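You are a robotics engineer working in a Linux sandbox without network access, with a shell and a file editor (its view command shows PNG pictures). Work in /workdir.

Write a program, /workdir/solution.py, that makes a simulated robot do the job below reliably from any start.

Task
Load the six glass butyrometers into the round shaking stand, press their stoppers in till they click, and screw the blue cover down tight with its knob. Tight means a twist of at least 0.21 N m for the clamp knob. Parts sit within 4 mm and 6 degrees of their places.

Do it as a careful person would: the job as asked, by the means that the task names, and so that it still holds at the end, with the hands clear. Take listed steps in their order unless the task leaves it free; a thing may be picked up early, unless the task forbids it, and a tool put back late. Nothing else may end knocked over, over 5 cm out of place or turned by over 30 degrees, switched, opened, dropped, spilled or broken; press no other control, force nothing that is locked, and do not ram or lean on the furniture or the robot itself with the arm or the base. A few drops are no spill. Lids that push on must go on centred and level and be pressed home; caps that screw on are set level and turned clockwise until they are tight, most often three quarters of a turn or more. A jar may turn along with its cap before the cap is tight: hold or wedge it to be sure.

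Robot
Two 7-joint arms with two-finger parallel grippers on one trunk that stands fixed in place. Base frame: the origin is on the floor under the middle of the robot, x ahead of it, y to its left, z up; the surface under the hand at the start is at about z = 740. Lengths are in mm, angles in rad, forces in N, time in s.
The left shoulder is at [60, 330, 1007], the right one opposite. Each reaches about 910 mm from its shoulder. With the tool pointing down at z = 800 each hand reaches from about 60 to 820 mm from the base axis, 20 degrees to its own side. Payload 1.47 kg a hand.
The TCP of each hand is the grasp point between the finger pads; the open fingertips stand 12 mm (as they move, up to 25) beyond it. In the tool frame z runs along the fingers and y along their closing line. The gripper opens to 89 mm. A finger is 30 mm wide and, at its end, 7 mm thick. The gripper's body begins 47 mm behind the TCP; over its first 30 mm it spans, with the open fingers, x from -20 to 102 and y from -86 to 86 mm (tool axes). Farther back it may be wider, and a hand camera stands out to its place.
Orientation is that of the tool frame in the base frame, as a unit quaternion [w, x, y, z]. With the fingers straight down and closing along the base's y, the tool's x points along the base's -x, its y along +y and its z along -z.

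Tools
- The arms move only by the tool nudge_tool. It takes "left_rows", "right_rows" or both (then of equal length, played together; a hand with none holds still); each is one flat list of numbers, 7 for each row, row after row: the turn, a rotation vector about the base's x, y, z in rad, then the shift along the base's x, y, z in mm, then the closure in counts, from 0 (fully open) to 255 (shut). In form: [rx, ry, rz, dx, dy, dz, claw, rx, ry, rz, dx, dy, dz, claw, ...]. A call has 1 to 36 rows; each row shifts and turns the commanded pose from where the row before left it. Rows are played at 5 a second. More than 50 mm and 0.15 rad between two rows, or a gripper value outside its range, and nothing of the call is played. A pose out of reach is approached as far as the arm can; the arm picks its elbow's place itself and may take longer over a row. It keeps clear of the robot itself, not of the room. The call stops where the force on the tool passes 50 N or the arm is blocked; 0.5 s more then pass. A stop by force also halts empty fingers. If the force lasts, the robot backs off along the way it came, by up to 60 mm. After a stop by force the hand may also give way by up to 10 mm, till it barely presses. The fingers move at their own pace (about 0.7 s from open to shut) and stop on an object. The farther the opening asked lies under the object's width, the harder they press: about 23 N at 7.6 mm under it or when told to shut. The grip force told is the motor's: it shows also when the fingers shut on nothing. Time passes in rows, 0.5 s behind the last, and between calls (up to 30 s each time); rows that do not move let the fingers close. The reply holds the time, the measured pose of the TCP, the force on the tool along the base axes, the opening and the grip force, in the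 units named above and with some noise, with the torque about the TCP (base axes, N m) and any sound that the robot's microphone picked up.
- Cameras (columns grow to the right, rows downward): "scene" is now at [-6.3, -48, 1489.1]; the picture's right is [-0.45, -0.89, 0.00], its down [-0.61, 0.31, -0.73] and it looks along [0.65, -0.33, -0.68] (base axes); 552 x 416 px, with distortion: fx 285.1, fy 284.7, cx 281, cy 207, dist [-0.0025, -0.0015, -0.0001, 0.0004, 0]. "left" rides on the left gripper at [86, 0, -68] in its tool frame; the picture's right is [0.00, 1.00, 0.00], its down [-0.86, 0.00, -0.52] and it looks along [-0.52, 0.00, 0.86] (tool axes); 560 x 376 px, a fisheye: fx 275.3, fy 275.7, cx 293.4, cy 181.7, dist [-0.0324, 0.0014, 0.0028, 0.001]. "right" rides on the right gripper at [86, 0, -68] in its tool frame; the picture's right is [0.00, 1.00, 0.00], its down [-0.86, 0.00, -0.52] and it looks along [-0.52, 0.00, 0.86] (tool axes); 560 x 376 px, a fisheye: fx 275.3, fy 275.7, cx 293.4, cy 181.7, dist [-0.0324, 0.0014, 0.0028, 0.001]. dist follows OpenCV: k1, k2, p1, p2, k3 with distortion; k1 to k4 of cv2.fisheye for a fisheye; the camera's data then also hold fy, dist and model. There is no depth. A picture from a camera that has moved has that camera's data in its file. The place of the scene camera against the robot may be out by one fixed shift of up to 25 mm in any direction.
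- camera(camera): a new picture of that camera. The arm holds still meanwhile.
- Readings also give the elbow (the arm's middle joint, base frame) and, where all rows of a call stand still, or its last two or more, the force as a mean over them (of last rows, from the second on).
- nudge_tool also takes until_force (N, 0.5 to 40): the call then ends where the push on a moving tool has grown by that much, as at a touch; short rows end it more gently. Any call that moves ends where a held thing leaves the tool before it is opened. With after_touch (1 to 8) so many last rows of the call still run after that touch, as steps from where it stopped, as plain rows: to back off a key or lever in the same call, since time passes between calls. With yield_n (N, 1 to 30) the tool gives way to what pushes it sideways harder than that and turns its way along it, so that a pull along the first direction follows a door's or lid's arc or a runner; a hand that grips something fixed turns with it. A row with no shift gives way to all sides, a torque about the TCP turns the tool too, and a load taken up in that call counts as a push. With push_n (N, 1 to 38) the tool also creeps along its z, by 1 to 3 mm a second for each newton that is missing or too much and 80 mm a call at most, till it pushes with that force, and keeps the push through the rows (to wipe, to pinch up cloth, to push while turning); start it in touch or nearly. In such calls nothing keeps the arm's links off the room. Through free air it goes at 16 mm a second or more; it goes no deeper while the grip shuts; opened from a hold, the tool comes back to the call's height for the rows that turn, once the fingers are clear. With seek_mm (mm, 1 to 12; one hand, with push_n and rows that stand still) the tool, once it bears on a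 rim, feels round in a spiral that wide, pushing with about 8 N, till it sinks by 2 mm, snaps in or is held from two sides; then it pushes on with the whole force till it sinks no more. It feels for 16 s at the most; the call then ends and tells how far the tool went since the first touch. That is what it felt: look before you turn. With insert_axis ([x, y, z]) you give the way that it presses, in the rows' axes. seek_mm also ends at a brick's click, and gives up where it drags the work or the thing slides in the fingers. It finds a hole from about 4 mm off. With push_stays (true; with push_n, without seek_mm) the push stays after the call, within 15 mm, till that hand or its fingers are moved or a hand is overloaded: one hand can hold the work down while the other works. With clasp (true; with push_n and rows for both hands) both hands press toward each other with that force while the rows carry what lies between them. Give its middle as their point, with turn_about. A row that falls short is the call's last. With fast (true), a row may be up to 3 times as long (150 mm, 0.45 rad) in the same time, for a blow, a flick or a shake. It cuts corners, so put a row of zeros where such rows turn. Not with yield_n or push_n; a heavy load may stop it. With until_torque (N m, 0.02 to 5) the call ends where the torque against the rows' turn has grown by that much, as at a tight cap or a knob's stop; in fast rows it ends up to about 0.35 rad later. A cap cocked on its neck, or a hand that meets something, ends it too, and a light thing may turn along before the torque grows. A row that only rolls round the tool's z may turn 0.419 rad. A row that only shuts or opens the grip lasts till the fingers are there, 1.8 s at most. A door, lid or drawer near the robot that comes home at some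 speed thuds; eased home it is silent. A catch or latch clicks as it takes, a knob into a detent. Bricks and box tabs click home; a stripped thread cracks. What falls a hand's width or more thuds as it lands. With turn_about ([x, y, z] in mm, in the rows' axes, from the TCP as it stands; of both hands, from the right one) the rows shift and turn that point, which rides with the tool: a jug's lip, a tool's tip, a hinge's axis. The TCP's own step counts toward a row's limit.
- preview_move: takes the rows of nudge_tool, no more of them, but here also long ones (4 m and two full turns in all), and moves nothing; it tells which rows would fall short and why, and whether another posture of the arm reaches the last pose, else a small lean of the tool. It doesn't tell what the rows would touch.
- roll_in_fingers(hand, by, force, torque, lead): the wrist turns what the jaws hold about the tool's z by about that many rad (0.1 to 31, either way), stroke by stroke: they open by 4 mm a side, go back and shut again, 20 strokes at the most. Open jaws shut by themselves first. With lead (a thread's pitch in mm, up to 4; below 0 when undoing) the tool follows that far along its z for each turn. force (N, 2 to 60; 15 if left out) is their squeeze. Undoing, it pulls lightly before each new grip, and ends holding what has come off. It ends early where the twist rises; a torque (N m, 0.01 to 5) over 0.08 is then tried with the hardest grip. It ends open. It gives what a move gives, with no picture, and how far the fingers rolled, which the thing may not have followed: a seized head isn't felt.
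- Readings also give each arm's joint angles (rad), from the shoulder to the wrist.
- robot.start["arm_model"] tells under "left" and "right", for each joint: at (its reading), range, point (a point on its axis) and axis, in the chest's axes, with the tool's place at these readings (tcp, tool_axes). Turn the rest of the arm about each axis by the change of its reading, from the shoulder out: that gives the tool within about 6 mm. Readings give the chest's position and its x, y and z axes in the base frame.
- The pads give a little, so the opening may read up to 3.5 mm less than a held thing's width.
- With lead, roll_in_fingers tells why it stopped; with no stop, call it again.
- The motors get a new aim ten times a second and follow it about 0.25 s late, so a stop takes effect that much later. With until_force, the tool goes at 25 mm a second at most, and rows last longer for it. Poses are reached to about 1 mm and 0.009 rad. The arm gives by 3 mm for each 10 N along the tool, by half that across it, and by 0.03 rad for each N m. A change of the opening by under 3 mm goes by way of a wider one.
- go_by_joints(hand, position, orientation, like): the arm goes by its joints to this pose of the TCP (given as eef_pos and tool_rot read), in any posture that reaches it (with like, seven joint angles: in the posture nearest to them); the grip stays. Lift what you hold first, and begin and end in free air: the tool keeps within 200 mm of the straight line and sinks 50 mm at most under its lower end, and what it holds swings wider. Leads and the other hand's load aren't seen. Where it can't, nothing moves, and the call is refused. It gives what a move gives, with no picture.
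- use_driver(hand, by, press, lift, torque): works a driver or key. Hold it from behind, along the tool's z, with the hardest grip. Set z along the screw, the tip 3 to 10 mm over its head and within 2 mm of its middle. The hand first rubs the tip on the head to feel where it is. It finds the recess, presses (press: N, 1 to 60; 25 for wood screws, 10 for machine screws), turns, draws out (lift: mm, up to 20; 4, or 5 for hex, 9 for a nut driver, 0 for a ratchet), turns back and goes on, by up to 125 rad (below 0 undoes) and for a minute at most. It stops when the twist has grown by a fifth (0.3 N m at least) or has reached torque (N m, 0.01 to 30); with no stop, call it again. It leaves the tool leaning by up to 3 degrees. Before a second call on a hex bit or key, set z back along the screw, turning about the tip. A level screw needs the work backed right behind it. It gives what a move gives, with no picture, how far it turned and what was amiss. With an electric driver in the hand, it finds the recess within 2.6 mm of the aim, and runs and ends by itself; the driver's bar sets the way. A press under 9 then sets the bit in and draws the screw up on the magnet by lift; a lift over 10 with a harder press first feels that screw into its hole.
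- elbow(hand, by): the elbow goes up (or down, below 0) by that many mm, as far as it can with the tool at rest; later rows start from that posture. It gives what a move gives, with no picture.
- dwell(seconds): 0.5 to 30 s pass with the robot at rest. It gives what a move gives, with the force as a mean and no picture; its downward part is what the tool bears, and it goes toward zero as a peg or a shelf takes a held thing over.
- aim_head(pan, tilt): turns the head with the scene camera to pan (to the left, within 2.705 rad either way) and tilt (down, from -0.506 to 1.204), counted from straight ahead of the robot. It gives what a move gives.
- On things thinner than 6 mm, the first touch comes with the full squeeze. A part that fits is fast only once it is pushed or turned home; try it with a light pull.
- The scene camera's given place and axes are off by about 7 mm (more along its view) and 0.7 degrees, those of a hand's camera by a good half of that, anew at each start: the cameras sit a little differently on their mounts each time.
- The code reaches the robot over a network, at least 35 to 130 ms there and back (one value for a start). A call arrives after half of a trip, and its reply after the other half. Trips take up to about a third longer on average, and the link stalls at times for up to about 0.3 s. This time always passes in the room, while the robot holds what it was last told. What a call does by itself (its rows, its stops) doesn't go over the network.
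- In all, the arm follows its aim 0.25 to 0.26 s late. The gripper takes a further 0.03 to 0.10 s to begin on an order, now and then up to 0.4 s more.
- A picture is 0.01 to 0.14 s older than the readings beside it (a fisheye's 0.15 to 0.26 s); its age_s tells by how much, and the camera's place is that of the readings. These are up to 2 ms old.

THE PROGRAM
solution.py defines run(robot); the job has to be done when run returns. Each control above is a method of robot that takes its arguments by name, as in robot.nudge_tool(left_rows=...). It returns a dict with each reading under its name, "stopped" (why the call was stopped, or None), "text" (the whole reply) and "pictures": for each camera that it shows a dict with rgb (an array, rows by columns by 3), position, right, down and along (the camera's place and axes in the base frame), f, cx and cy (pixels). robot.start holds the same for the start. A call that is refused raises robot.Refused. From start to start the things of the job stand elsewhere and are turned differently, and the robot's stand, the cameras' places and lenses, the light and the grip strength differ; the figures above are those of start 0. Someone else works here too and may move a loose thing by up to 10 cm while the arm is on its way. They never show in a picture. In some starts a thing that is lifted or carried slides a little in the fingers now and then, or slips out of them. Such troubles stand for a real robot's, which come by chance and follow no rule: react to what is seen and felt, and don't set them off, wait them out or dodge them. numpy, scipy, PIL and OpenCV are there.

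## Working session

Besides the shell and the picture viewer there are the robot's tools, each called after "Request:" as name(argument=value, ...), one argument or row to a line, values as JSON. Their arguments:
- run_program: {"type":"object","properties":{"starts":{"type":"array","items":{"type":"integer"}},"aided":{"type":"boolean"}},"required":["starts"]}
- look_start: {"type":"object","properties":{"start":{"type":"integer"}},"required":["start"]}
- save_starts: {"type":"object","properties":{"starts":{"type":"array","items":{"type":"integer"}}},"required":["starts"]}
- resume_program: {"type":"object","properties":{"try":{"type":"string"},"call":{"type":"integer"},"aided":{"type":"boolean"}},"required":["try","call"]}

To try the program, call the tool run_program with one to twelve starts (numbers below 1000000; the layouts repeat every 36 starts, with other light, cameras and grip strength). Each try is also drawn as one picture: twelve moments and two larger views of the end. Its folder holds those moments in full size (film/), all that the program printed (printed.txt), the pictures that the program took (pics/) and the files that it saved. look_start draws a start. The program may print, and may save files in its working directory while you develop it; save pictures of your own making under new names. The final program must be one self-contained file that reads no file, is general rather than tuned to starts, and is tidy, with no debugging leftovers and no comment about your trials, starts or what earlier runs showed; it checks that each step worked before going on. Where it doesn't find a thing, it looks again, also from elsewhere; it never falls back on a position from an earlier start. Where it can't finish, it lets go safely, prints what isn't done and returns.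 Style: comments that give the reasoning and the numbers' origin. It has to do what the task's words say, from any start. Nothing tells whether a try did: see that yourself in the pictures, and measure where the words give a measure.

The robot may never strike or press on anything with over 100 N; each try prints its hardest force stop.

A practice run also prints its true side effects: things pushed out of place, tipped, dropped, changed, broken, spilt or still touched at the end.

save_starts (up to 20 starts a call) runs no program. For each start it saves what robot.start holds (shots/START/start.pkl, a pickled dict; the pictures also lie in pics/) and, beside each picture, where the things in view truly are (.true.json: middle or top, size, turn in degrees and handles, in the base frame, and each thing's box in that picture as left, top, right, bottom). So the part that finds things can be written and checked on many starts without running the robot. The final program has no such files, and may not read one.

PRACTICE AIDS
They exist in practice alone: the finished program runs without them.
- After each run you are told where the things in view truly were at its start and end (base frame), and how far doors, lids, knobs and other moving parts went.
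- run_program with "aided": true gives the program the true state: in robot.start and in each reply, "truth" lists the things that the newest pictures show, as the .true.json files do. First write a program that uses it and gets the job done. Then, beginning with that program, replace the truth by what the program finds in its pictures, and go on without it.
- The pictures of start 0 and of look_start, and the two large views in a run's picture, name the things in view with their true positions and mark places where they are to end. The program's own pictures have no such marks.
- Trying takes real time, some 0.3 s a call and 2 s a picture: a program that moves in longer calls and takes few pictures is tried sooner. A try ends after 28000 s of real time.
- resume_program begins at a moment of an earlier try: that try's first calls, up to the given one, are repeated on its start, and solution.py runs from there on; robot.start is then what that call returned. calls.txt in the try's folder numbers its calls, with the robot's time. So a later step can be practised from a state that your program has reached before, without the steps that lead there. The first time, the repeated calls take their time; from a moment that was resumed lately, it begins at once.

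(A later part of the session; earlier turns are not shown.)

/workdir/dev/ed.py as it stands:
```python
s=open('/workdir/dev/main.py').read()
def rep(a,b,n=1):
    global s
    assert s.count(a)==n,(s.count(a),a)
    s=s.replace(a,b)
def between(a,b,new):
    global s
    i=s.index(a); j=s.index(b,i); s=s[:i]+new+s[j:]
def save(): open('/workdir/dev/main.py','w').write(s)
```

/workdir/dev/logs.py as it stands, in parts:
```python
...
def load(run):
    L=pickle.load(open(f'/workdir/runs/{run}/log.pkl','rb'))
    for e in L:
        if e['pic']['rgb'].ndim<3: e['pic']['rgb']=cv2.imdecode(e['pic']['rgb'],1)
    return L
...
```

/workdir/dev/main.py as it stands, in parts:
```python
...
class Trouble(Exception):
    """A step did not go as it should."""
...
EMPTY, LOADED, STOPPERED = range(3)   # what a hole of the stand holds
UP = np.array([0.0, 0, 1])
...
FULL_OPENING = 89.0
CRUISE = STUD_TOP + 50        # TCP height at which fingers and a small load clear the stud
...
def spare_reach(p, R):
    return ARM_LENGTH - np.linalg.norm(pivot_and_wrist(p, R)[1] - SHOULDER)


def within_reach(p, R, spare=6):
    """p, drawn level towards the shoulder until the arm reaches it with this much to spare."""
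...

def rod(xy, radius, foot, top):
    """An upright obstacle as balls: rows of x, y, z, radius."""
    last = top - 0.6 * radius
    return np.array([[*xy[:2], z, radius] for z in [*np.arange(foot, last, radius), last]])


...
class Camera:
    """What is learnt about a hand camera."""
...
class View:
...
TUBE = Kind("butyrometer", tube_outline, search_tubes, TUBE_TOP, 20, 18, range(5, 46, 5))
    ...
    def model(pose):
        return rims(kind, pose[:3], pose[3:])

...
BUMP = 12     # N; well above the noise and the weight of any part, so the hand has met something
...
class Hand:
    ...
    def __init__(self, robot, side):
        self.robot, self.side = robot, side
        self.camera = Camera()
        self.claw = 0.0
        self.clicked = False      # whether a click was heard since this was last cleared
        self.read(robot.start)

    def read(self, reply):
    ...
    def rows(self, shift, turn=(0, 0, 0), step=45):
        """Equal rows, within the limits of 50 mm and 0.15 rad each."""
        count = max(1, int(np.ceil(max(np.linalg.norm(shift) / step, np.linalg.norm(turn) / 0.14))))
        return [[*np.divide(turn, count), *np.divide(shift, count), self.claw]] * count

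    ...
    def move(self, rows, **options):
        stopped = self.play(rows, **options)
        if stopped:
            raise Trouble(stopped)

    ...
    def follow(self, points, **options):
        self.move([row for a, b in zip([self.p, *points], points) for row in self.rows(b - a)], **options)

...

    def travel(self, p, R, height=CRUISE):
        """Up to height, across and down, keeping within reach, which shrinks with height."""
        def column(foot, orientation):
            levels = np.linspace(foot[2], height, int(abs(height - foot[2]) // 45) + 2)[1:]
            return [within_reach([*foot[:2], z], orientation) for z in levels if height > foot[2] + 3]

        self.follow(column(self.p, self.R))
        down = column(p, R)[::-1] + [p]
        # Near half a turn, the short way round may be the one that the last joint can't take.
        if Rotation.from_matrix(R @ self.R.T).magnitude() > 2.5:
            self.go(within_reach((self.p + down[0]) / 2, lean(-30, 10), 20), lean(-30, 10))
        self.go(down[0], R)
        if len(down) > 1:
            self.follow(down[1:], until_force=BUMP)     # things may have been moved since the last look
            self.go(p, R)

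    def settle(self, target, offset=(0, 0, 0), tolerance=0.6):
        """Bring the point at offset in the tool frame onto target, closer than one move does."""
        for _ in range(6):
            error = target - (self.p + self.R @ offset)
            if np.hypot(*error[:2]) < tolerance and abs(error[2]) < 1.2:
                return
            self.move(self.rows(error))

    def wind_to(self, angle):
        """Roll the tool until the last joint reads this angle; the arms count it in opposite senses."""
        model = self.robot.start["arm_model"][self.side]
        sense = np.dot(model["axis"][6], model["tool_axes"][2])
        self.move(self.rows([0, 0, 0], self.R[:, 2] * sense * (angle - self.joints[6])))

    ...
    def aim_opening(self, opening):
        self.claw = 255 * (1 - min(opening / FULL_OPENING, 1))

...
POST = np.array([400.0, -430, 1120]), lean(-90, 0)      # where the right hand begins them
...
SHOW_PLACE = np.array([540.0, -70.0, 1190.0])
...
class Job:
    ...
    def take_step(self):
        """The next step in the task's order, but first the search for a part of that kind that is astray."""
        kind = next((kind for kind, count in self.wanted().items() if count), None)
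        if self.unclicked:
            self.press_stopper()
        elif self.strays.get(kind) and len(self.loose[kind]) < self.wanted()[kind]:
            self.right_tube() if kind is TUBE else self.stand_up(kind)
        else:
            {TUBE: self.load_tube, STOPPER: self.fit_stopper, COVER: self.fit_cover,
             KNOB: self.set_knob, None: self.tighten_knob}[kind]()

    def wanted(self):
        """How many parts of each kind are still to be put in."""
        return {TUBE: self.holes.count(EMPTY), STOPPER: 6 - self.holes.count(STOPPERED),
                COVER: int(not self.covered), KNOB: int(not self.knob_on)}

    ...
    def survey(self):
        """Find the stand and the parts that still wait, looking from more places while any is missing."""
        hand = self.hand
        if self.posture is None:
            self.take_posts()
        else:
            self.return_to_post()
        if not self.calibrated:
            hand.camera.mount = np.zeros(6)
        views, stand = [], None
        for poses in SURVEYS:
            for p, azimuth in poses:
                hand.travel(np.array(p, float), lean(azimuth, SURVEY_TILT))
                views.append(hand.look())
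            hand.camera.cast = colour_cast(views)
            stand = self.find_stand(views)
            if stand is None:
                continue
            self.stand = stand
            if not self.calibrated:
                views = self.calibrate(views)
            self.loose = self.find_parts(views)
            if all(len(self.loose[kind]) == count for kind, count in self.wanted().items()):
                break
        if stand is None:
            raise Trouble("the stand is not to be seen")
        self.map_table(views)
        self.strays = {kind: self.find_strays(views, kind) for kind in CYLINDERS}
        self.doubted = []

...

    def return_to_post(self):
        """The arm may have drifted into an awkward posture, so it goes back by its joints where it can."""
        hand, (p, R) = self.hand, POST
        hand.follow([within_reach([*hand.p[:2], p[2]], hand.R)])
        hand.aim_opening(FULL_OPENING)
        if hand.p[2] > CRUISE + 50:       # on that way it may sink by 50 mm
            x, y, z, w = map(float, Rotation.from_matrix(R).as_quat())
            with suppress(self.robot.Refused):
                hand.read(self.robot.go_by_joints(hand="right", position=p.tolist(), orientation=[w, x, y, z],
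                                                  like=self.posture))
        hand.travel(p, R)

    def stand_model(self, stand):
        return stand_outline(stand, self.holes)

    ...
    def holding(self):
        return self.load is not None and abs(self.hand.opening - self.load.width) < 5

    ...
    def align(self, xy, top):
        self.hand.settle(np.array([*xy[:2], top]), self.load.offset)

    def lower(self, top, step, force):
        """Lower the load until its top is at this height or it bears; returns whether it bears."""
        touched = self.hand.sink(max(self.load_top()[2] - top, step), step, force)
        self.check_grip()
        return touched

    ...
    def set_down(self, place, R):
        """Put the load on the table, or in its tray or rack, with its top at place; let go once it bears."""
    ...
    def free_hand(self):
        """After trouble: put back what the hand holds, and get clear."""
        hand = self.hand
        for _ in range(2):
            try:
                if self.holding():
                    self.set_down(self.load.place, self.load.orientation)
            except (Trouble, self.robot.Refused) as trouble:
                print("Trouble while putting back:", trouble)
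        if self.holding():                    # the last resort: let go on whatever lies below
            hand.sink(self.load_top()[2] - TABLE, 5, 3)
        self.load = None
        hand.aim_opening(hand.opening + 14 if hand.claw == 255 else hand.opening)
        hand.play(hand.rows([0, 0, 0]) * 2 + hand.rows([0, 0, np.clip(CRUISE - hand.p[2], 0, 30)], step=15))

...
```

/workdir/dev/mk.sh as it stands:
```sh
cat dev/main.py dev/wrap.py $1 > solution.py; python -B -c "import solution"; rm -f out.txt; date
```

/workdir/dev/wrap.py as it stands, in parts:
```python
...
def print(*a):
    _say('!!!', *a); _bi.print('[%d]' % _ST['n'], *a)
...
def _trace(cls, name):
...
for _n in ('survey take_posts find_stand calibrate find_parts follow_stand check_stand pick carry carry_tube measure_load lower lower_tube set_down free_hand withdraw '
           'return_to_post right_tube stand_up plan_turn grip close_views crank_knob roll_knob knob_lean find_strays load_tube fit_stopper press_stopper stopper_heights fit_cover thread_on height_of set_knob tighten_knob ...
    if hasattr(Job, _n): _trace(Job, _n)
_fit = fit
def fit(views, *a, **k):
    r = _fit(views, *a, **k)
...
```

View /workdir/runs/036_start122/film.png

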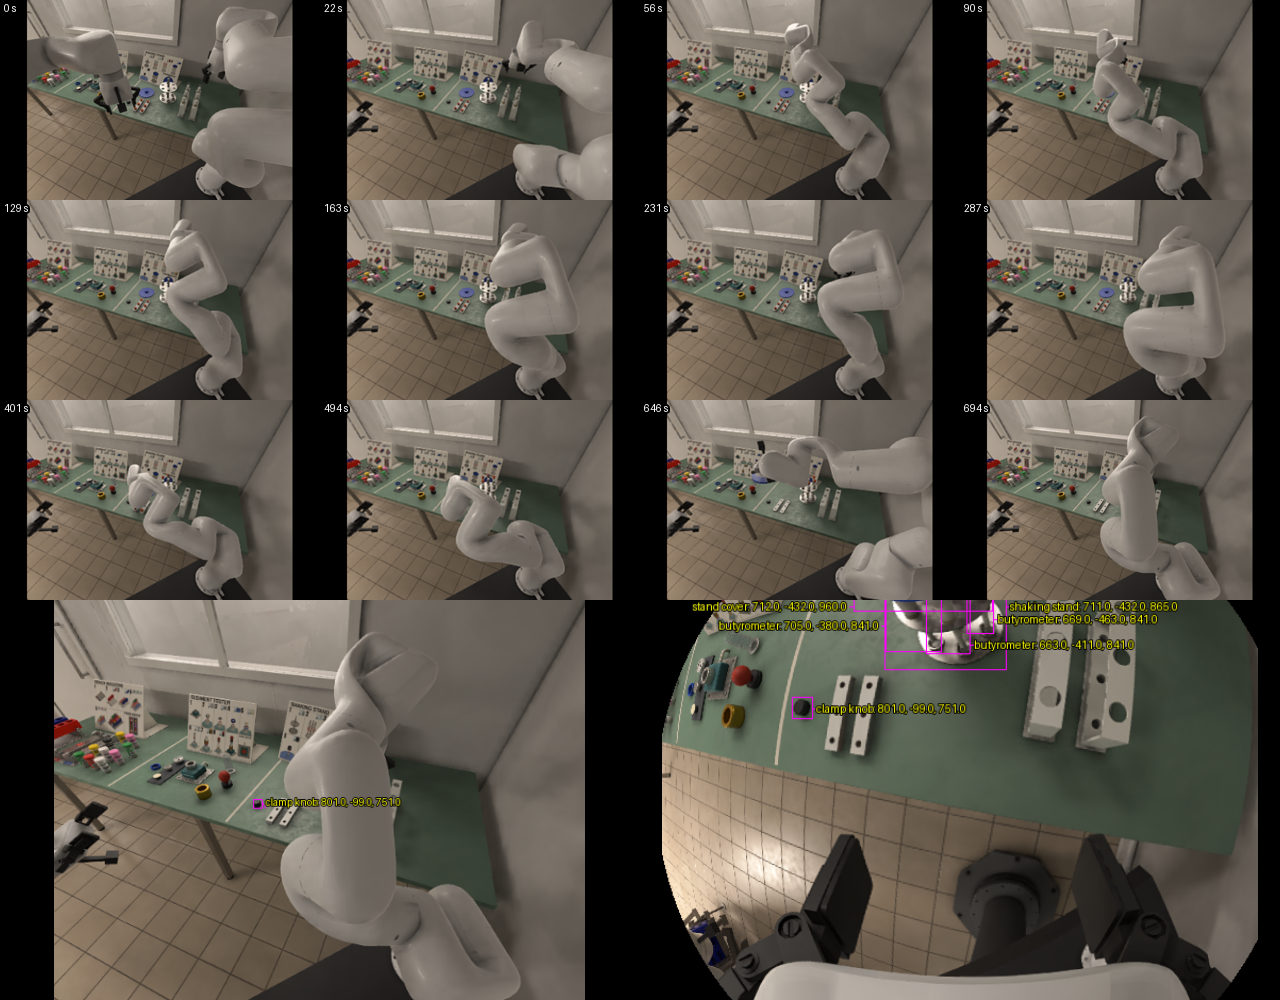

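```bash
cd /workdir; grep -n "go_by\|elbow" runs/036_start122/calls.txt; cat > dev/x9.py <<'EOF'


def run(robot):
    np.set_printoptions(suppress=True, precision=2, linewidth=200)
    job = Job(robot); hand = job.hand
    def show(tag, r=None):
        print(tag, 'p', hand.p.round(), 'az %.0f tilt %.0f' % (np.degrees(np.arctan2(hand.R[1, 0], hand.R[0, 0])), np.degrees(np.arccos(-hand.R[2, 2]))), 'q', hand.joints, 'elbow_room %.0f' % hand.elbow_room, 'spare %.0f' % spare_reach(hand.p, hand.R))
    print(robot.start['arm_model']['right']['range'])
    show('start')
    class Spy:
        Refused = robot.Refused; start = robot.start
        def __getattr__(s, n):
            def call(**kw):
                try: r = getattr(robot, n)(**kw)
                except robot.Refused as e: print('REFUSED', n, e); raise
                if 'right_eef_pos' in r:
                    hand.read(r); rows = np.reshape(kw.get('right_rows', [0] * 7), (-1, 7))
                    show('%s n=%d %s' % (n, len(rows), rows.sum(0)[:6].round(2)))
                    for l in r['text'].split('\n'):
                        if not l.startswith(('t:', 'left_', 'right_', 'chest', 'head')): print('    ', l[:250])
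                return r
            return call
    job.robot = hand.robot = Spy()
    job.posture = None
    p, R = POST
    x, y, z, w = map(float, Rotation.from_matrix(R).as_quat())
    try:
        hand.follow([within_reach([*hand.p[:2], p[2]], hand.R)])
        hand.robot.go_by_joints(hand="right", position=p.tolist(), orientation=[w, x, y, z])
    except Exception as e: print('E', e)
    try: hand.travel(p, R)
    except Exception as e: print('E', e)
EOF
cat dev/main.py dev/x9.py > solution.py
```

```text
415:415 582.2 s go_by_joints
```

Request:
resume_program(
  try="036_start122",
  call=486,
)

```text
start 122: the program ran to its end; ended at 684 s after 3 calls; force stops 0; side effects: none; picture: runs/037_start122/film.png
truly, at the start (base frame, mm): shaking stand middle [711.0, -432.0, 865.0], turned -143.0 degrees; butyrometer middle [502.0, -446.0, 841.0], turned -135.0 degrees; butyrometer middle [442.0, -506.0, 841.0], turned -135.0 degrees; butyrometer middle [555.0, -499.0, 841.0], turned -135.0 degrees; butyrometer middle [495.0, -559.0, 841.0], turned -135.0 degrees; butyrometer middle [608.0, -552.0, 841.0], turned -135.0 degrees; butyrometer middle [548.0, -612.0, 841.0], turned -135.0 degrees; stand cover middle [861.0, -284.0, 755.0], turned -149.0 degrees; rubber stopper middle [646.0, -172.0, 759.0], turned -135.0 degrees; rubber stopper middle [688.0, -130.0, 759.0], turned -135.0 degrees; rubber stopper middle [682.0, -209.0, 759.0], turned -135.0 degrees; rubber stopper middle [725.0, -166.0, 759.0], turned -135.0 degrees; rubber stopper middle [719.0, -246.0, 759.0], turned -135.0 degrees; rubber stopper middle [762.0, -203.0, 759.0], turned -135.0 degrees; clamp knob middle [801.0, -99.0, 751.0], turned -136.0 degrees
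truly, at the end (base frame, mm): shaking stand middle [711.0, -432.0, 865.0], turned -143.0 degrees; butyrometer middle [705.0, -380.0, 841.0], turned -145.0 degrees; butyrometer middle [669.0, -463.0, 841.0], turned -135.0 degrees; butyrometer middle [760.0, -453.0, 841.0], turned -134.0 degrees; butyrometer middle [663.0, -411.0, 841.0], turned -85.0 degrees; butyrometer middle [753.0, -401.0, 841.0], turned -174.0 degrees; butyrometer middle [718.0, -483.0, 841.0], turned -92.0 degrees; stand cover middle [712.0, -432.0, 960.0], turned -143.0 degrees; rubber stopper middle [669.0, -463.0, 937.0], turned -116.0 degrees; rubber stopper middle [663.0, -411.0, 937.0], turned -115.0 degrees; rubber stopper middle [753.0, -401.0, 937.0], turned -115.0 degrees; rubber stopper middle [705.0, -380.0, 937.0], turned -165.0 degrees; rubber stopper middle [760.0, -453.0, 937.0], turned -135.0 degrees; rubber stopper middle [718.0, -483.0, 937.0], turned -155.0 degrees; clamp knob middle [801.0, -99.0, 751.0], turned -136.0 degrees
[[-3.05433, 3.05433], [-2.02458, 2.05949], [-3.05433, 3.05433], [-0.05236, 3.15905], [-3.05433, 3.05433], [-1.65806, 3.10669], [-3.05433, 3.05433]]
start p [ 746. -246. 1040.] az -2 tilt 40 q [0.351, 1.091, -1.351, 0.429, -1.937, -1.213, 3.079] elbow_room 360 spare 143
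nudge_tool n=2 [ 0.   0.   0.   0.   0.  80.2] p [ 746. -246. 1042.] az -2 tilt 41 q [0.374, 1.086, -1.381, 0.469, -1.913, -1.213, 3.056] elbow_room 358 spare 143
     right hand out of reach, approached as far as the arm can: row 1 (row 1: joint 7 at its end (1 is at the shoulder); short by 37.0 mm and 0.0 rad)
     right joints allow a turn about the tool's z of: [0.0, -6.109]
go_by_joints n=1 [0 0 0 0 0 0] p [ 399. -430. 1120.] az -90 tilt 0 q [0.468, 0.173, -0.901, 1.463, -3.004, -1.571, -1.998] elbow_room 205 spare 194
nudge_tool n=1 [ 0.   0.   0.   0.6 -0.5 -0.3] p [ 400. -431. 1120.] az -90 tilt 0 q [0.463, 0.178, -0.902, 1.457, -3.0, -1.573, -2.004] elbow_room 207 spare 193
     right joints allow a turn about the tool's z of: [5.411, -1.047]
```

```bash
cd /workdir/dev; cat > q1.py <<'EOF'
import pickle,glob,sys,numpy as np
np.set_printoptions(suppress=True,precision=2,linewidth=200)
RG=np.array([[-3.05433, 3.05433], [-2.02458, 2.05949], [-3.05433, 3.05433], [-0.05236, 3.15905], [-3.05433, 3.05433], [-1.65806, 3.10669], [-3.05433, 3.05433]])
for pre in sys.argv[1:]:
  for f in sorted(glob.glob(f'/workdir/runs/{pre}_*/log.pkl')):
    L=pickle.load(open(f,'rb'))
    E=[(i,r['right_joint angles'],tag,r['text']) for i,(n,kw,r,tag) in enumerate(L) if 'right_joint angles' in r]
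    Q=np.array([e[1] for e in E]); k=[j for j,e in enumerate(E) if 'take_posts' in e[2]][-1]; Q=Q[k:]; E=E[k:]
    m=np.minimum(Q-RG[:,0],RG[:,1]-Q)
    j=Q[:,5].argmin()
    print(f.split('/')[-2],'post',Q[0],'margins',m.min(0).round(1),'q6min %.2f'%Q[j,5],E[j][2].split('/')[1],'short',sum('at its end' in e[3] for e in E))
EOF
python q1.py 034 024 | cut -c1-175
```

```text
034_start36 post [-0.96 -0.47  0.5   1.99  0.22  1.58  1.05] margins [0.4 0.8 1.1 0.6 1.5 1.3 0.3] q6min -0.02 fit_cover short 0
034_start37 post [-0.68 -0.42  0.29  1.99  0.12  1.56  1.16] margins [0.3 0.8 0.9 0.6 1.8 1.3 0.5] q6min 0.06 set_knob short 0
034_start38 post [-0.79 -0.44  0.38  2.    0.15  1.56  1.13] margins [0.3 0.4 1.  0.6 0.7 1.4 0.3] q6min -0.06 fit_cover short 0
034_start39 post [-0.68 -0.43  0.3   2.    0.12  1.55  1.16] margins [0.1 0.5 0.8 0.7 1.6 1.3 0.1] q6min 0.07 fit_cover short 0
034_start40 post [-0.64 -0.42  0.27  1.99  0.1   1.55  1.18] margins [0.4 0.3 0.5 0.6 1.9 1.3 0.3] q6min -0.23 fit_cover short 0
034_start41 post [-0.88 -0.45  0.44  1.98  0.18  1.57  1.1 ] margins [0.2 0.7 0.5 0.5 1.4 1.  0.3] q6min -0.70 set_knob short 0
034_start42 post [-0.88 -0.46  0.44  1.99  0.18  1.57  1.09] margins [0.3 0.4 0.9 0.6 1.8 1.3 0.3] q6min -0.11 fit_cover short 0
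034_start43 post [-0.89 -0.46  0.45  1.99  0.19  1.57  1.09] margins [0.3 0.4 1.  0.7 1.9 1.3 0.3] q6min -0.15 fit_cover short 0
034_start44 post [-0.65 -0.41  0.28  1.99  0.11  1.56  1.17] margins [0.1 0.7 0.7 0.7 1.9 1.3 0.4] q6min 0.03 fit_cover short 0
034_start45 post [-0.59 -0.41  0.24  1.99  0.09  1.56  1.19] margins [0.1 0.8 0.4 0.7 1.6 1.3 0.4] q6min 0.07 load_tube short 0
034_start50 post [-0.73 -0.44  0.33  2.    0.14  1.55  1.14] margins [0.1 0.3 0.5 0.5 0.9 0.7 0. ] q6min -0.48 fit_stopper short 0
034_start58 post [-0.89 -0.46  0.45  1.99  0.19  1.57  1.09] margins [0.1 0.3 0.4 0.7 1.6 0.9 0.4] q6min 0.07 stand_up short 0
024_start2 post [-0.7  -0.43  0.31  1.99  0.12  1.55  1.16] margins [0.3 0.3 0.8 0.6 0.8 1.3 0.4] q6min -0.08 fit_cover short 0
024_start26 post [-0.7  -0.43  0.31  2.    0.13  1.55  1.15] margins [0.2 0.5 0.8 0.7 1.  1.4 0.2] q6min 0.05 fit_cover short 0
024_start27 post [-0.7  -0.43  0.31  2.    0.13  1.56  1.15] margins [0.2 0.6 0.6 0.7 1.9 1.3 0.3] q6min 0.11 fit_cover short 0
024_start29 post [-0.66 -0.42  0.28  1.99  0.11  1.55  1.17] margins [0.4 0.4 0.8 0.6 1.6 1.1 0.3] q6min -0.53 fit_cover short 0
024_start3 post [-0.71 -0.43  0.31  2.    0.13  1.56  1.15] margins [0.2 0.5 0.8 0.7 1.9 1.3 0.3] q6min -0.28 set_knob short 0
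024_start30 post [-0.63 -0.41  0.26  1.99  0.1   1.56  1.18] margins [0.3 0.4 0.9 0.7 1.2 1.4 0.3] q6min 0.07 fit_cover short 0
024_start31 post [-0.61 -0.42  0.24  2.    0.1   1.55  1.18] margins [0.4 0.6 0.9 0.7 1.9 1.4 0.3] q6min -0.01 fit_cover short 0
024_start32 post [-0.79 -0.44  0.38  1.99  0.15  1.56  1.13] margins [0.3 0.3 0.4 0.7 0.9 1.3 0.3] q6min -0.37 set_knob short 0
024_start33 post [-0.69 -0.42  0.3   1.99  0.12  1.56  1.16] margins [0.4 0.4 0.4 0.7 1.5 1.2 0.4] q6min -0.42 fit_cover short 0
024_start34 post [-0.64 -0.42  0.27  1.99  0.1   1.56  1.18] margins [0.1 0.5 0.6 0.7 0.9 1.3 0.4] q6min 0.18 fit_cover short 0
024_start35 post [-0.7  -0.42  0.31  1.99  0.13  1.56  1.15] margins [0.3 0.4 0.4 0.6 1.9 1.3 0.4] q6min -0.05 fit_cover short 0
024_start4 post [-0.85 -0.45  0.42  1.99  0.18  1.57  1.1 ] margins [0.4 0.3 1.  0.7 1.9 1.  0.3] q6min -0.67 set_knob short 0
```

```bash
cd /workdir; sed -n 408,416p runs/036_start122/calls.txt | tr '\n' ';'; cat > dev/x10.py <<'EOF'


_init = Job.__init__
def _init2(self, robot):
    _init(self, robot)
    self.holes = [STOPPERED] * 6
    self.posture = [-0.75, -0.44, 0.35, 1.99, 0.14, 1.55, 1.14]
    self.survey()
Job.__init__ = _init2
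EOF
sh dev/mk.sh dev/x10.py
```

```text
408 564.9 s nudge_tool;409 574.2 s nudge_tool;410 575.0 s nudge_tool;411 576.1 s dwell;412 576.2 s camera;413 577.6 s nudge_tool;414 579.4 s nudge_tool;415 582.2 s go_by_joints;416 583.5 s nudge_tool;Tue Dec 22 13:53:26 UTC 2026
```

Request:
resume_program(
  try="036_start122",
  call=413,
)

```text
start 122: the program ran to its end; ended at 1027 s after 216 calls; force stops 0; side effects: none; picture: runs/038_start122/film.png
truly, at the start (base frame, mm): shaking stand middle [711.0, -432.0, 865.0], turned -143.0 degrees; butyrometer middle [502.0, -446.0, 841.0], turned -135.0 degrees; butyrometer middle [442.0, -506.0, 841.0], turned -135.0 degrees; butyrometer middle [555.0, -499.0, 841.0], turned -135.0 degrees; butyrometer middle [495.0, -559.0, 841.0], turned -135.0 degrees; butyrometer middle [608.0, -552.0, 841.0], turned -135.0 degrees; butyrometer middle [548.0, -612.0, 841.0], turned -135.0 degrees; stand cover middle [861.0, -284.0, 755.0], turned -149.0 degrees; rubber stopper middle [646.0, -172.0, 759.0], turned -135.0 degrees; rubber stopper middle [688.0, -130.0, 759.0], turned -135.0 degrees; rubber stopper middle [682.0, -209.0, 759.0], turned -135.0 degrees; rubber stopper middle [725.0, -166.0, 759.0], turned -135.0 degrees; rubber stopper middle [719.0, -246.0, 759.0], turned -135.0 degrees; rubber stopper middle [762.0, -203.0, 759.0], turned -135.0 degrees; clamp knob middle [801.0, -99.0, 751.0], turned -136.0 degrees
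truly, at the end (base frame, mm): shaking stand middle [711.0, -432.0, 865.0], turned -143.0 degrees; butyrometer middle [705.0, -380.0, 841.0], turned -145.0 degrees; butyrometer middle [669.0, -463.0, 841.0], turned -135.0 degrees; butyrometer middle [760.0, -453.0, 841.0], turned -134.0 degrees; butyrometer middle [663.0, -411.0, 841.0], turned -85.0 degrees; butyrometer middle [753.0, -401.0, 841.0], turned -174.0 degrees; butyrometer middle [717.0, -483.0, 841.0], turned -92.0 degrees; stand cover middle [711.0, -432.0, 960.0], turned -143.0 degrees; rubber stopper middle [669.0, -463.0, 937.0], turned -116.0 degrees; rubber stopper middle [663.0, -411.0, 937.0], turned -116.0 degrees; rubber stopper middle [753.0, -401.0, 937.0], turned -116.0 degrees; rubber stopper middle [705.0, -380.0, 937.0], turned -165.0 degrees; rubber stopper middle [760.0, -453.0, 937.0], turned -135.0 degrees; rubber stopper middle [717.0, -483.0, 937.0], turned -155.0 degrees; clamp knob middle [711.0, -432.0, 987.0], turned -174.0 degrees
[122] Trouble: the right hand doesn't get to its place
[126] Trouble: the right hand doesn't get to its place
[130] Trouble: the right hand doesn't get to its place
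[134] Trouble: the right hand doesn't get to its place
[216] Done: six butyrometers loaded and stoppered, the cover on and its knob tight.
```

```bash
cd /workdir/dev; cat > q2.py <<'EOF'
import pickle,sys,numpy as np
from scipy.spatial.transform import Rotation
np.set_printoptions(suppress=True,precision=2,linewidth=200)
L=pickle.load(open(f'/workdir/runs/{sys.argv[1]}/log.pkl','rb')); a,b=int(sys.argv[2]),int(sys.argv[3]); last=None
for i,(n,kw,r,tag) in enumerate(L):
    if a<=i<=b and 'right_joint angles' in r:
        q=np.array(r['right_joint angles'])
        if last is not None and np.abs(q-last).max()<0.12 and 'out of reach' not in r['text']: continue
        last=q; w,x,y,z=r['right_tool_rot']; R=Rotation.from_quat([x,y,z,w]).as_matrix()
        t=[l[l.find('row'):][:90] for l in r['text'].split('\n') if 'out of reach' in l]
        print(i,n[:5],tag.split('/',1)[-1][-24:],np.round(r['right_eef_pos']).astype(int),'az%.0f t%.0f'%(np.degrees(np.arctan2(R[1,0],R[0,0])),np.degrees(np.arccos(-R[2,2]))),q,*t)
EOF
python q2.py 038_start122 60 142
```

```text
60 nudge survey [ 642 -231 1121] az-30 t31 [-0.4   0.11  0.74  1.67 -0.54  1.07  1.03]
64 nudge it_cover/stopper_heights [ 632 -330 1084] az-9 t37 [-0.51 -0.13  0.51  2.1  -0.04  0.52  0.2 ]
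65 nudge it_cover/stopper_heights [ 620 -430 1052] az12 t43 [-0.38 -0.09  0.15  2.16  0.74  0.49 -1.01]
66 nudge it_cover/stopper_heights [ 617 -466 1042] az20 t45 [-0.41 -0.04  0.06  2.11  0.9   0.61 -1.33]
69 nudge it_cover/stopper_heights [ 638 -448 1056] az-4 t35 [-0.38 -0.01  0.14  2.02  0.36  0.57 -0.45]
70 nudge it_cover/stopper_heights [ 661 -431 1068] az-24 t24 [-0.3   0.13  0.15  1.75 -0.04  0.84  0.26]
71 nudge it_cover/stopper_heights [ 682 -413 1081] az-44 t13 [-0.25  0.38  0.21  1.29 -0.2   1.28  0.74]
72 nudge it_cover/stopper_heights [ 689 -409 1085] az-50 t10 [-0.2   0.5   0.19  1.07 -0.22  1.46  0.85]
75 nudge fit_cover/pick [ 838 -301 1057] az-29 t42 [ 0.01  0.65  0.14  1.16 -0.57  0.73  0.87]
76 nudge fit_cover/pick [ 928 -238 1037] az-10 t60 [ 0.12  1.01  0.02  0.79 -0.76  0.41  0.85]
77 nudge fit_cover/pick [ 929 -246  826] az-10 t60 [ 0.18  1.36 -0.3   0.72 -0.85  0.13  1.26]
85 nudge fit_cover/pick/grip [ 929 -239  779] az-10 t60 [ 0.16  1.56 -0.3   0.49 -0.79  0.17  1.21]
89 nudge fit_cover/pick [ 927 -239  802] az-10 t60 [ 0.17  1.43 -0.27  0.64 -0.94  0.15  1.32]
90 nudge fit_cover/carry [ 928 -238 1057] az-10 t60 [ 0.11  1.01  0.06  0.74 -0.73  0.45  0.79]
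91 nudge fit_cover/carry [ 669 -132 1147] az-4 t60 [ 0.36  0.01 -0.01  1.92 -1.08  0.41  1.26]
92 nudge fit_cover/carry [ 564  -89 1185] az-1 t60 [ 0.45 -0.26  0.09  2.1  -0.98  0.56  1.22]
103 nudge fit_cover/carry [ 560 -139 1163] az-1 t60 [ 0.4  -0.35  0.02  2.25 -1.01  0.44  1.2 ]
105 nudge fit_cover/carry [ 596 -210 1129] az-1 t60 [ 0.28 -0.28 -0.09  2.28 -1.12  0.23  1.2 ]
106 nudge fit_cover/carry [ 631 -280 1103] az-3 t60 [ 0.15 -0.16 -0.17  2.24 -1.29  0.04  1.29]
107 nudge fit_cover/carry [ 666 -356 1078] az-4 t60 [ 0.03  0.02 -0.26  2.07 -1.58 -0.14  1.5 ]
108 nudge fit_cover/carry [ 700 -429 1045] az-4 t60 [-0.69  0.27  0.43  1.75 -2.37 -0.16  2.18]
111 nudge fit_cover/thread_on [ 699 -428 1029] az-4 t60 [-0.81  0.3   0.59  1.79 -2.43 -0.1   2.2 ]
113 nudge it_cover/thread_on/lower [ 699 -430  982] az-5 t61 [-0.99  0.41  0.81  1.85 -2.59  0.05  2.27]
117 nudge fit_cover [ 699 -428 1021] az-5 t60 [-0.87  0.32  0.65  1.8  -2.41 -0.07  2.16]
120 nudge set_knob/pick [ 700 -431 1040] az-5 t60 [-0.75  0.28  0.49  1.78 -2.29 -0.14  2.09]
121 nudge set_knob/pick [ 734 -310 1039] az-2 t47 [ 0.52  0.66 -0.89  1.22 -2.36 -0.7   2.74]
122 nudge set_knob/pick [ 751 -252 1039] az-1 t41 [ 0.34  1.06 -1.18  0.45 -2.11 -1.15  3.08] row 2 (row 2: joint 7 at its end (1 is at the shoulder); short by 31.0 mm and 0.052 rad)
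124 nudge survey/return_to_post [ 750 -253 1044] az-2 t41 [ 0.34  1.06 -1.21  0.45 -2.08 -1.16  3.07] row 1 (row 1: joint 7 at its end (1 is at the shoulder); short by 36.0 mm and 0.0 rad)
125 nudge survey/return_to_post [ 663 -294 1065] az-27 t33 [ 0.64  1.23 -2.03  1.08 -1.52 -1.57  3.06] row 4 (row 4: joint 7 at its end (1 is at the shoulder); short by 32.0 mm and 0.14 rad)
126 nudge survey/return_to_post [ 651 -300 1066] az-29 t32 [ 0.63  1.29 -2.12  1.15 -1.45 -1.65  3.06] row 1 (row 1: joint 6, 7 at its end (1 is at the shoulder); short by 20.0 mm and 0.105 rad
128 nudge survey/return_to_post [ 650 -300 1075] az-29 t32 [ 0.62  1.26 -2.12  1.11 -1.46 -1.66  3.07] row 1 (row 1: joint 6, 7 at its end (1 is at the shoulder); short by 19.0 mm and 0.0 rad)
129 nudge survey/return_to_post [ 629 -311 1075] az-34 t30 [ 0.68  1.24 -2.08  1.23 -1.55 -1.65  3.06] row 1 (row 1: joint 6, 7 at its end (1 is at the shoulder); short by 9.0 mm and 0.052 rad)
130 nudge survey/return_to_post [ 618 -318 1076] az-36 t29 [ 0.7   1.22 -2.07  1.28 -1.6  -1.65  3.06] row 1 (row 1: joint 6, 7 at its end (1 is at the shoulder); short by 20.0 mm and 0.105 rad
132 nudge survey/return_to_post [ 616 -319 1086] az-35 t29 [ 0.68  1.2  -2.07  1.24 -1.61 -1.67  3.06] row 1 (row 1: joint 6, 7 at its end (1 is at the shoulder); short by 33.0 mm and 0.0 rad)
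133 nudge survey/return_to_post [ 605 -325 1087] az-37 t29 [ 0.72  1.18 -2.05  1.3  -1.66 -1.65  3.06] row 1 (row 1: joint 6, 7 at its end (1 is at the shoulder); short by 20.0 mm and 0.105 rad
134 nudge survey/return_to_post [ 600 -328 1087] az-38 t28 [ 0.72  1.18 -2.06  1.32 -1.67 -1.66  3.06] row 1 (row 1: joint 6, 7 at its end (1 is at the shoulder); short by 23.0 mm and 0.122 rad
136 nudge survey/return_to_post [ 598 -329 1096] az-38 t29 [ 0.72  1.16 -2.06  1.3  -1.68 -1.67  3.05] row 1 (row 1: joint 6, 7 at its end (1 is at the shoulder); short by 22.0 mm and 0.0 rad)
137 go_by survey/return_to_post [ 400 -430 1120] az-90 t0 [-0.72 -0.43  0.32  2.    0.14  1.55  1.15]
139 nudge survey [ 422 -443 1124] az-71 t11 [-0.65 -0.47  0.31  2.06  0.04  1.37  0.86]
140 nudge survey [ 437 -452 1126] az-58 t18 [-0.6  -0.51  0.28  2.14  0.01  1.22  0.66]
141 nudge survey [ 453 -459 1128] az-45 t25 [-0.54 -0.55  0.23  2.22 -0.02  1.05  0.45]
142 nudge survey [ 469 -469 1130] az-30 t31 [-0.48 -0.56  0.16  2.29 -0.04  0.87  0.23]
```

```bash
cd /workdir/dev; cp main.py main_v6.py; cat > e41.py <<'EOF'
exec(open('ed.py').read())
rep('''        self.robot, self.side = robot, side
        self.camera = Camera()
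''','''        self.robot, self.side = robot, side
        self.model = robot.start["arm_model"][side]
        self.camera = Camera()
''')
between('''    def travel(self, p, R, height=CRUISE):''','''        # Near half a turn, the short way''','''    def travel(self, p, R, height=CRUISE):
        """Up to height, across and down."""
        self.follow(column(self.p, self.R, height))
        down = column(p, R, height)[::-1] + [p]
''')
rep('''def rod(xy, radius, foot, top):''','''def column(foot, R, height):
    """Way points straight up from foot, but kept within reach, which shrinks with height."""
    levels = np.linspace(foot[2], height, int(abs(height - foot[2]) // 45) + 2)[1:]
    return [within_reach([*foot[:2], z], R) for z in levels if height > foot[2] + 3]


def rod(xy, radius, foot, top):''')
rep('''        model = self.robot.start["arm_model"][self.side]
        sense = np.dot(model["axis"][6], model["tool_axes"][2])
''','''        sense = np.dot(self.model["axis"][6], self.model["tool_axes"][2])
''')
rep('''    def settle(self, target,''','''    def change_posture(self, p, R, like):
        """Go by the joints to a pose high in the air, where the arm can, to end an awkward posture.

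        The tool may sink by 50 mm on that way, so it first rises to about the same height.
        """
        self.follow(column(self.p, self.R, p[2]))
        for _ in range(12):
            if self.p[2] > p[2] - 30:
                x, y, z, w = map(float, Rotation.from_matrix(R).as_quat())
                with suppress(self.robot.Refused):
                    self.read(self.robot.go_by_joints(hand=self.side, position=p.tolist(), orientation=[w, x, y, z],
                                                      like=like))
                break
            self.work_loose()
        self.travel(p, R)

    def work_loose(self):
        """A step upward for an arm that has a joint at its end: that joint is eased back by 0.2 rad,
        the others make the step, and the tool turns as the arm's model says that it then must."""
        axes, points = np.array(self.model["axis"], float), np.array([*self.model["point"], self.model["tcp"]], float)
        for i, angle in enumerate(np.subtract(self.joints, self.model["at"])):
            turn = Rotation.from_rotvec(angle * axes[i])
            axes[i:], points[i:] = turn.apply(axes[i:]), points[i] + turn.apply(points[i:] - points[i])
        shifts = np.cross(axes, points[-1] - points[:-1]).T       # of the TCP, for a radian of each joint
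        low, high = np.transpose(self.model["range"])
        change = np.clip(self.joints, low + 0.2, high - 0.2) - self.joints
        free = change == 0
        change[free] = np.linalg.lstsq(shifts[:, free], 30 * UP - shifts @ change, rcond=None)[0]
        self.move(self.rows(30 * UP, change @ axes), until_force=BUMP)

    def settle(self, target,''')
between('''    def return_to_post(self):''','''    def stand_model(self, stand):''','')
rep('''            self.return_to_post()
''','''            hand.change_posture(*POST, self.posture)
        hand.aim_opening(FULL_OPENING)
''')
rep('''        kind = next((kind for kind, count in self.wanted().items() if count), None)
        if self.unclicked:''','''        # With its fifth joint wound past a quarter turn, the wrist is about to flip over into its stops.
        if abs(self.hand.joints[4]) > np.pi / 2:
            self.hand.change_posture(*POST, self.posture)
        kind = next((kind for kind, count in self.wanted().items() if count), None)
        if self.unclicked:''')
rep('''        for _ in range(2):
            try:
                if self.holding():
                    self.set_down(self.load.place, self.load.orientation)
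''','''        for again in (False, True):
            try:
                if again and self.holding() and self.load.kind is not TUBE:     # an open tube must not swing
                    hand.change_posture(SHOW_PLACE, self.load.orientation, self.posture)
                if self.holding():
                    self.set_down(self.load.place, self.load.orientation)
''')
save()
EOF
python e41.py; awk 'length>120{print FNR": "length}' main.py; grep -n "column" main.py; sed -i "s/'return_to_post right_tube/'right_tube/" wrap.py; python - <<'EOF'
s=open('wrap.py').read()
if '_trace(Hand' not in s:
    s=s.replace("_fit = fit\n","for _n in ('change_posture', 'work_loose'): _trace(Hand, _n)\n_fit = fit\n",1); open('wrap.py','w').write(s)
EOF
cat > x11.py <<'EOF'


_init = Job.__init__
def _init2(self, robot):
    _init(self, robot)
    self.posture = [-0.75, -0.44, 0.35, 1.99, 0.14, 1.55, 1.14]
    self.hand.change_posture(*POST, self.posture)
    print(self.hand.joints)
Job.__init__ = _init2
Job.run = lambda self: None
EOF
cd ..; sh dev/mk.sh dev/x11.py
```

```text
168:def column(foot, R, height):
482:        column = np.min([view.sample(milk, points + [0, 0, z])[0] for z in (22, 30, 39)], 0)
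485:        total = total + usable * column * np.clip(band - np.maximum(above, below), -0.1, 0.3)
532:    column = np.where(far, 3, 4)
533:    shown = np.isfinite(outline[circle, column])
534:    circle, outward, column = circle[shown], outward[shown], column[shown]
537:        return np.c_[rows[circle, :2] + rows[circle, 2:3] * outward, rows[circle, column]]
817:        self.follow(column(self.p, self.R, height))
818:        down = column(p, R, height)[::-1] + [p]
832:        self.follow(column(self.p, self.R, p[2]))
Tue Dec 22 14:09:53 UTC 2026
```

Request:
resume_program(
  try="036_start122",
  call=486,
)

```text
start 122: the program ran to its end; ended at 688 s after 6 calls; force stops 0; side effects: none; picture: runs/039_start122/film.png
truly, at the start (base frame, mm): shaking stand middle [711.0, -432.0, 865.0], turned -143.0 degrees; butyrometer middle [502.0, -446.0, 841.0], turned -135.0 degrees; butyrometer middle [442.0, -506.0, 841.0], turned -135.0 degrees; butyrometer middle [555.0, -499.0, 841.0], turned -135.0 degrees; butyrometer middle [495.0, -559.0, 841.0], turned -135.0 degrees; butyrometer middle [608.0, -552.0, 841.0], turned -135.0 degrees; butyrometer middle [548.0, -612.0, 841.0], turned -135.0 degrees; stand cover middle [861.0, -284.0, 755.0], turned -149.0 degrees; rubber stopper middle [646.0, -172.0, 759.0], turned -135.0 degrees; rubber stopper middle [688.0, -130.0, 759.0], turned -135.0 degrees; rubber stopper middle [682.0, -209.0, 759.0], turned -135.0 degrees; rubber stopper middle [725.0, -166.0, 759.0], turned -135.0 degrees; rubber stopper middle [719.0, -246.0, 759.0], turned -135.0 degrees; rubber stopper middle [762.0, -203.0, 759.0], turned -135.0 degrees; clamp knob middle [801.0, -99.0, 751.0], turned -136.0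 degrees
truly, at the end (base frame, mm): shaking stand middle [711.0, -432.0, 865.0], turned -143.0 degrees; butyrometer middle [705.0, -380.0, 841.0], turned -145.0 degrees; butyrometer middle [669.0, -463.0, 841.0], turned -135.0 degrees; butyrometer middle [760.0, -453.0, 841.0], turned -134.0 degrees; butyrometer middle [663.0, -411.0, 841.0], turned -85.0 degrees; butyrometer middle [753.0, -401.0, 841.0], turned -174.0 degrees; butyrometer middle [718.0, -483.0, 841.0], turned -92.0 degrees; stand cover middle [712.0, -432.0, 960.0], turned -143.0 degrees; rubber stopper middle [669.0, -463.0, 937.0], turned -116.0 degrees; rubber stopper middle [663.0, -411.0, 937.0], turned -115.0 degrees; rubber stopper middle [753.0, -401.0, 937.0], turned -115.0 degrees; rubber stopper middle [705.0, -380.0, 937.0], turned -165.0 degrees; rubber stopper middle [760.0, -453.0, 937.0], turned -135.0 degrees; rubber stopper middle [718.0, -483.0, 937.0], turned -155.0 degrees; clamp knob middle [801.0, -99.0, 751.0], turned -136.0 degrees
[6] [-0.721, -0.428, 0.326, 1.991, 0.134, 1.557, 1.147]
```

```bash
cd /workdir/dev; python q2.py 039_start122 0 9; cat > e42.py <<'EOF'
exec(open('ed.py').read())
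rep('def column(foot, R, height):','def way_up(foot, R, height):')
rep('column(self.p, self.R, ','way_up(self.p, self.R, ',2)
rep('down = column(p, R, height)','down = way_up(p, R, height)')
save()
EOF
python e42.py; cd ..; sh dev/mk.sh dev/x11.py
```

```text
0 start  [ 746 -246 1040] az-2 t40 [ 0.35  1.09 -1.35  0.43 -1.94 -1.21  3.08] row 1 (row 1: joint 7 at its end (1 is at the shoulder); short by 39.0 mm and 0.0 rad)
1 nudge change_posture [ 746 -246 1042] az-2 t41 [ 0.37  1.09 -1.38  0.47 -1.91 -1.21  3.06] row 1 (row 1: joint 7 at its end (1 is at the shoulder); short by 37.0 mm and 0.0 rad)
2 nudge hange_posture/work_loose [ 744 -248 1073] az14 t43 [ 0.42  1.11 -1.7   0.55 -1.59 -1.28  2.78]
3 nudge hange_posture/work_loose [ 745 -248 1084] az14 t44 [ 0.37  1.1  -1.71  0.46 -1.58 -1.29  2.83] row 1 (row 1: the arm is stretched; short by 21.0 mm and 0.035 rad)
5 go_by change_posture [ 400 -430 1120] az-90 tnan [-0.72 -0.43  0.33  1.99  0.13  1.56  1.15]
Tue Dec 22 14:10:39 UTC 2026/workdir/dev/q2.py:11: RuntimeWarning: invalid value encountered in arccos
  print(i,n[:5],tag.split('/',1)[-1][-24:],np.round(r['right_eef_pos']).astype(int),'az%.0f t%.0f'%(np.degrees(np.arctan2(R[1,0],R[0,0])),np.degrees(np.arccos(-R[2,2]))),q,*t)
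```

Request:
resume_program(
  try="036_start122",
  call=490,
)

```text
start 122: the program ran to its end; ended at 692 s after 4 calls; force stops 0; side effects: none; picture: runs/040_start122/film.png
truly, at the start (base frame, mm): shaking stand middle [711.0, -432.0, 865.0], turned -143.0 degrees; butyrometer middle [502.0, -446.0, 841.0], turned -135.0 degrees; butyrometer middle [442.0, -506.0, 841.0], turned -135.0 degrees; butyrometer middle [555.0, -499.0, 841.0], turned -135.0 degrees; butyrometer middle [495.0, -559.0, 841.0], turned -135.0 degrees; butyrometer middle [608.0, -552.0, 841.0], turned -135.0 degrees; butyrometer middle [548.0, -612.0, 841.0], turned -135.0 degrees; stand cover middle [861.0, -284.0, 755.0], turned -149.0 degrees; rubber stopper middle [646.0, -172.0, 759.0], turned -135.0 degrees; rubber stopper middle [688.0, -130.0, 759.0], turned -135.0 degrees; rubber stopper middle [682.0, -209.0, 759.0], turned -135.0 degrees; rubber stopper middle [725.0, -166.0, 759.0], turned -135.0 degrees; rubber stopper middle [719.0, -246.0, 759.0], turned -135.0 degrees; rubber stopper middle [762.0, -203.0, 759.0], turned -135.0 degrees; clamp knob middle [801.0, -99.0, 751.0], turned -136.0 degrees
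truly, at the end (base frame, mm): shaking stand middle [711.0, -432.0, 865.0], turned -143.0 degrees; butyrometer middle [705.0, -380.0, 841.0], turned -145.0 degrees; butyrometer middle [669.0, -463.0, 841.0], turned -135.0 degrees; butyrometer middle [760.0, -453.0, 841.0], turned -134.0 degrees; butyrometer middle [663.0, -411.0, 841.0], turned -85.0 degrees; butyrometer middle [753.0, -401.0, 841.0], turned -174.0 degrees; butyrometer middle [718.0, -483.0, 841.0], turned -92.0 degrees; stand cover middle [712.0, -432.0, 960.0], turned -143.0 degrees; rubber stopper middle [669.0, -463.0, 937.0], turned -116.0 degrees; rubber stopper middle [663.0, -411.0, 937.0], turned -115.0 degrees; rubber stopper middle [753.0, -401.0, 937.0], turned -115.0 degrees; rubber stopper middle [705.0, -380.0, 937.0], turned -165.0 degrees; rubber stopper middle [760.0, -453.0, 937.0], turned -135.0 degrees; rubber stopper middle [718.0, -483.0, 937.0], turned -155.0 degrees; clamp knob middle [801.0, -99.0, 751.0], turned -136.0 degrees
[4] [-0.721, -0.426, 0.326, 1.99, 0.134, 1.562, 1.15]
```

```bash
cd /workdir/dev; python q2.py 040_start122 0 12; cat x10.py > x12.py; cat >> x12.py <<'EOF'
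_to = Job.thread_on; _N = [0]
def _to2(self, meets, enough, aim):
    _N[0] += 1
    if _N[0] == 1:
        self.align(self.stand, meets + 3); self.lower(meets - 20, 1.5, 7)
        raise Trouble('INJECTED at the stud')
    return _to(self, meets, enough, aim)
Job.thread_on = _to2
EOF
cd ..; sh dev/mk.sh dev/x12.py
```

```text
0 start  [ 650 -298 1071] az-28 t31 [ 0.61  1.26 -2.1   1.1  -1.46 -1.66  3.07] row 1 (row 1: joint 6, 7 at its end (1 is at the shoulder); short by 20.0 mm and 0.0 rad)
1 nudge change_posture [ 648 -299 1077] az-28 t32 [ 0.62  1.25 -2.11  1.11 -1.46 -1.66  3.05] row 1 (row 1: joint 6, 7 at its end (1 is at the shoulder); short by 18.0 mm and 0.0 rad)
2 nudge hange_posture/work_loose [ 650 -297 1106] az-13 t43 [ 0.81  1.21 -2.09  1.22 -1.72 -1.42  2.88]
3 go_by change_posture [ 400 -430 1120] az-90 t0 [-0.72 -0.42  0.33  1.99  0.13  1.56  1.15]
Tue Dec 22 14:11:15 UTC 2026
```

Request:
resume_program(
  try="036_start122",
  call=413,
)

```text
start 122: the program ran to its end; ended at 1038 s after 375 calls; force stops 0; side effects: none; picture: runs/041_start122/film.png
truly, at the start (base frame, mm): shaking stand middle [711.0, -432.0, 865.0], turned -143.0 degrees; butyrometer middle [502.0, -446.0, 841.0], turned -135.0 degrees; butyrometer middle [442.0, -506.0, 841.0], turned -135.0 degrees; butyrometer middle [555.0, -499.0, 841.0], turned -135.0 degrees; butyrometer middle [495.0, -559.0, 841.0], turned -135.0 degrees; butyrometer middle [608.0, -552.0, 841.0], turned -135.0 degrees; butyrometer middle [548.0, -612.0, 841.0], turned -135.0 degrees; stand cover middle [861.0, -284.0, 755.0], turned -149.0 degrees; rubber stopper middle [646.0, -172.0, 759.0], turned -135.0 degrees; rubber stopper middle [688.0, -130.0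, 759.0], turned -135.0 degrees; rubber stopper middle [682.0, -209.0, 759.0], turned -135.0 degrees; rubber stopper middle [725.0, -166.0, 759.0], turned -135.0 degrees; rubber stopper middle [719.0, -246.0, 759.0], turned -135.0 degrees; rubber stopper middle [762.0, -203.0, 759.0], turned -135.0 degrees; clamp knob middle [801.0, -99.0, 751.0], turned -136.0 degrees
truly, at the end (base frame, mm): shaking stand middle [711.0, -432.0, 865.0], turned -143.0 degrees; butyrometer middle [705.0, -380.0, 841.0], turned -145.0 degrees; butyrometer middle [669.0, -463.0, 841.0], turned -135.0 degrees; butyrometer middle [760.0, -453.0, 841.0], turned -134.0 degrees; butyrometer middle [663.0, -411.0, 841.0], turned -85.0 degrees; butyrometer middle [753.0, -401.0, 841.0], turned -174.0 degrees; butyrometer middle [718.0, -483.0, 841.0], turned -92.0 degrees; stand cover middle [733.0, -150.0, 775.0], turned -147.0 degrees; rubber stopper middle [669.0, -463.0, 937.0], turned -116.0 degrees; rubber stopper middle [663.0, -411.0, 937.0], turned -115.0 degrees; rubber stopper middle [753.0, -401.0, 937.0], turned -115.0 degrees; rubber stopper middle [705.0, -380.0, 937.0], turned -165.0 degrees; rubber stopper middle [760.0, -453.0, 937.0], turned -135.0 degrees; rubber stopper middle [718.0, -483.0, 937.0], turned -155.0 degrees; clamp knob middle [801.0, -99.0, 751.0], turned -136.0 degrees
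[114] Trouble: INJECTED at the stud
[118] Trouble while putting back: the right hand doesn't get to its place
[129] Trouble while putting back: the right hand doesn't get to its place
[190] Trouble: no cover is to be seen
[251] Trouble: no cover is to be seen
[314] Trouble: no cover is to be seen
[373] Trouble: no cover is to be seen
[375] Not done: 1 cover(s) to put in, 1 knob(s) to put in, the knob to tighten.
```

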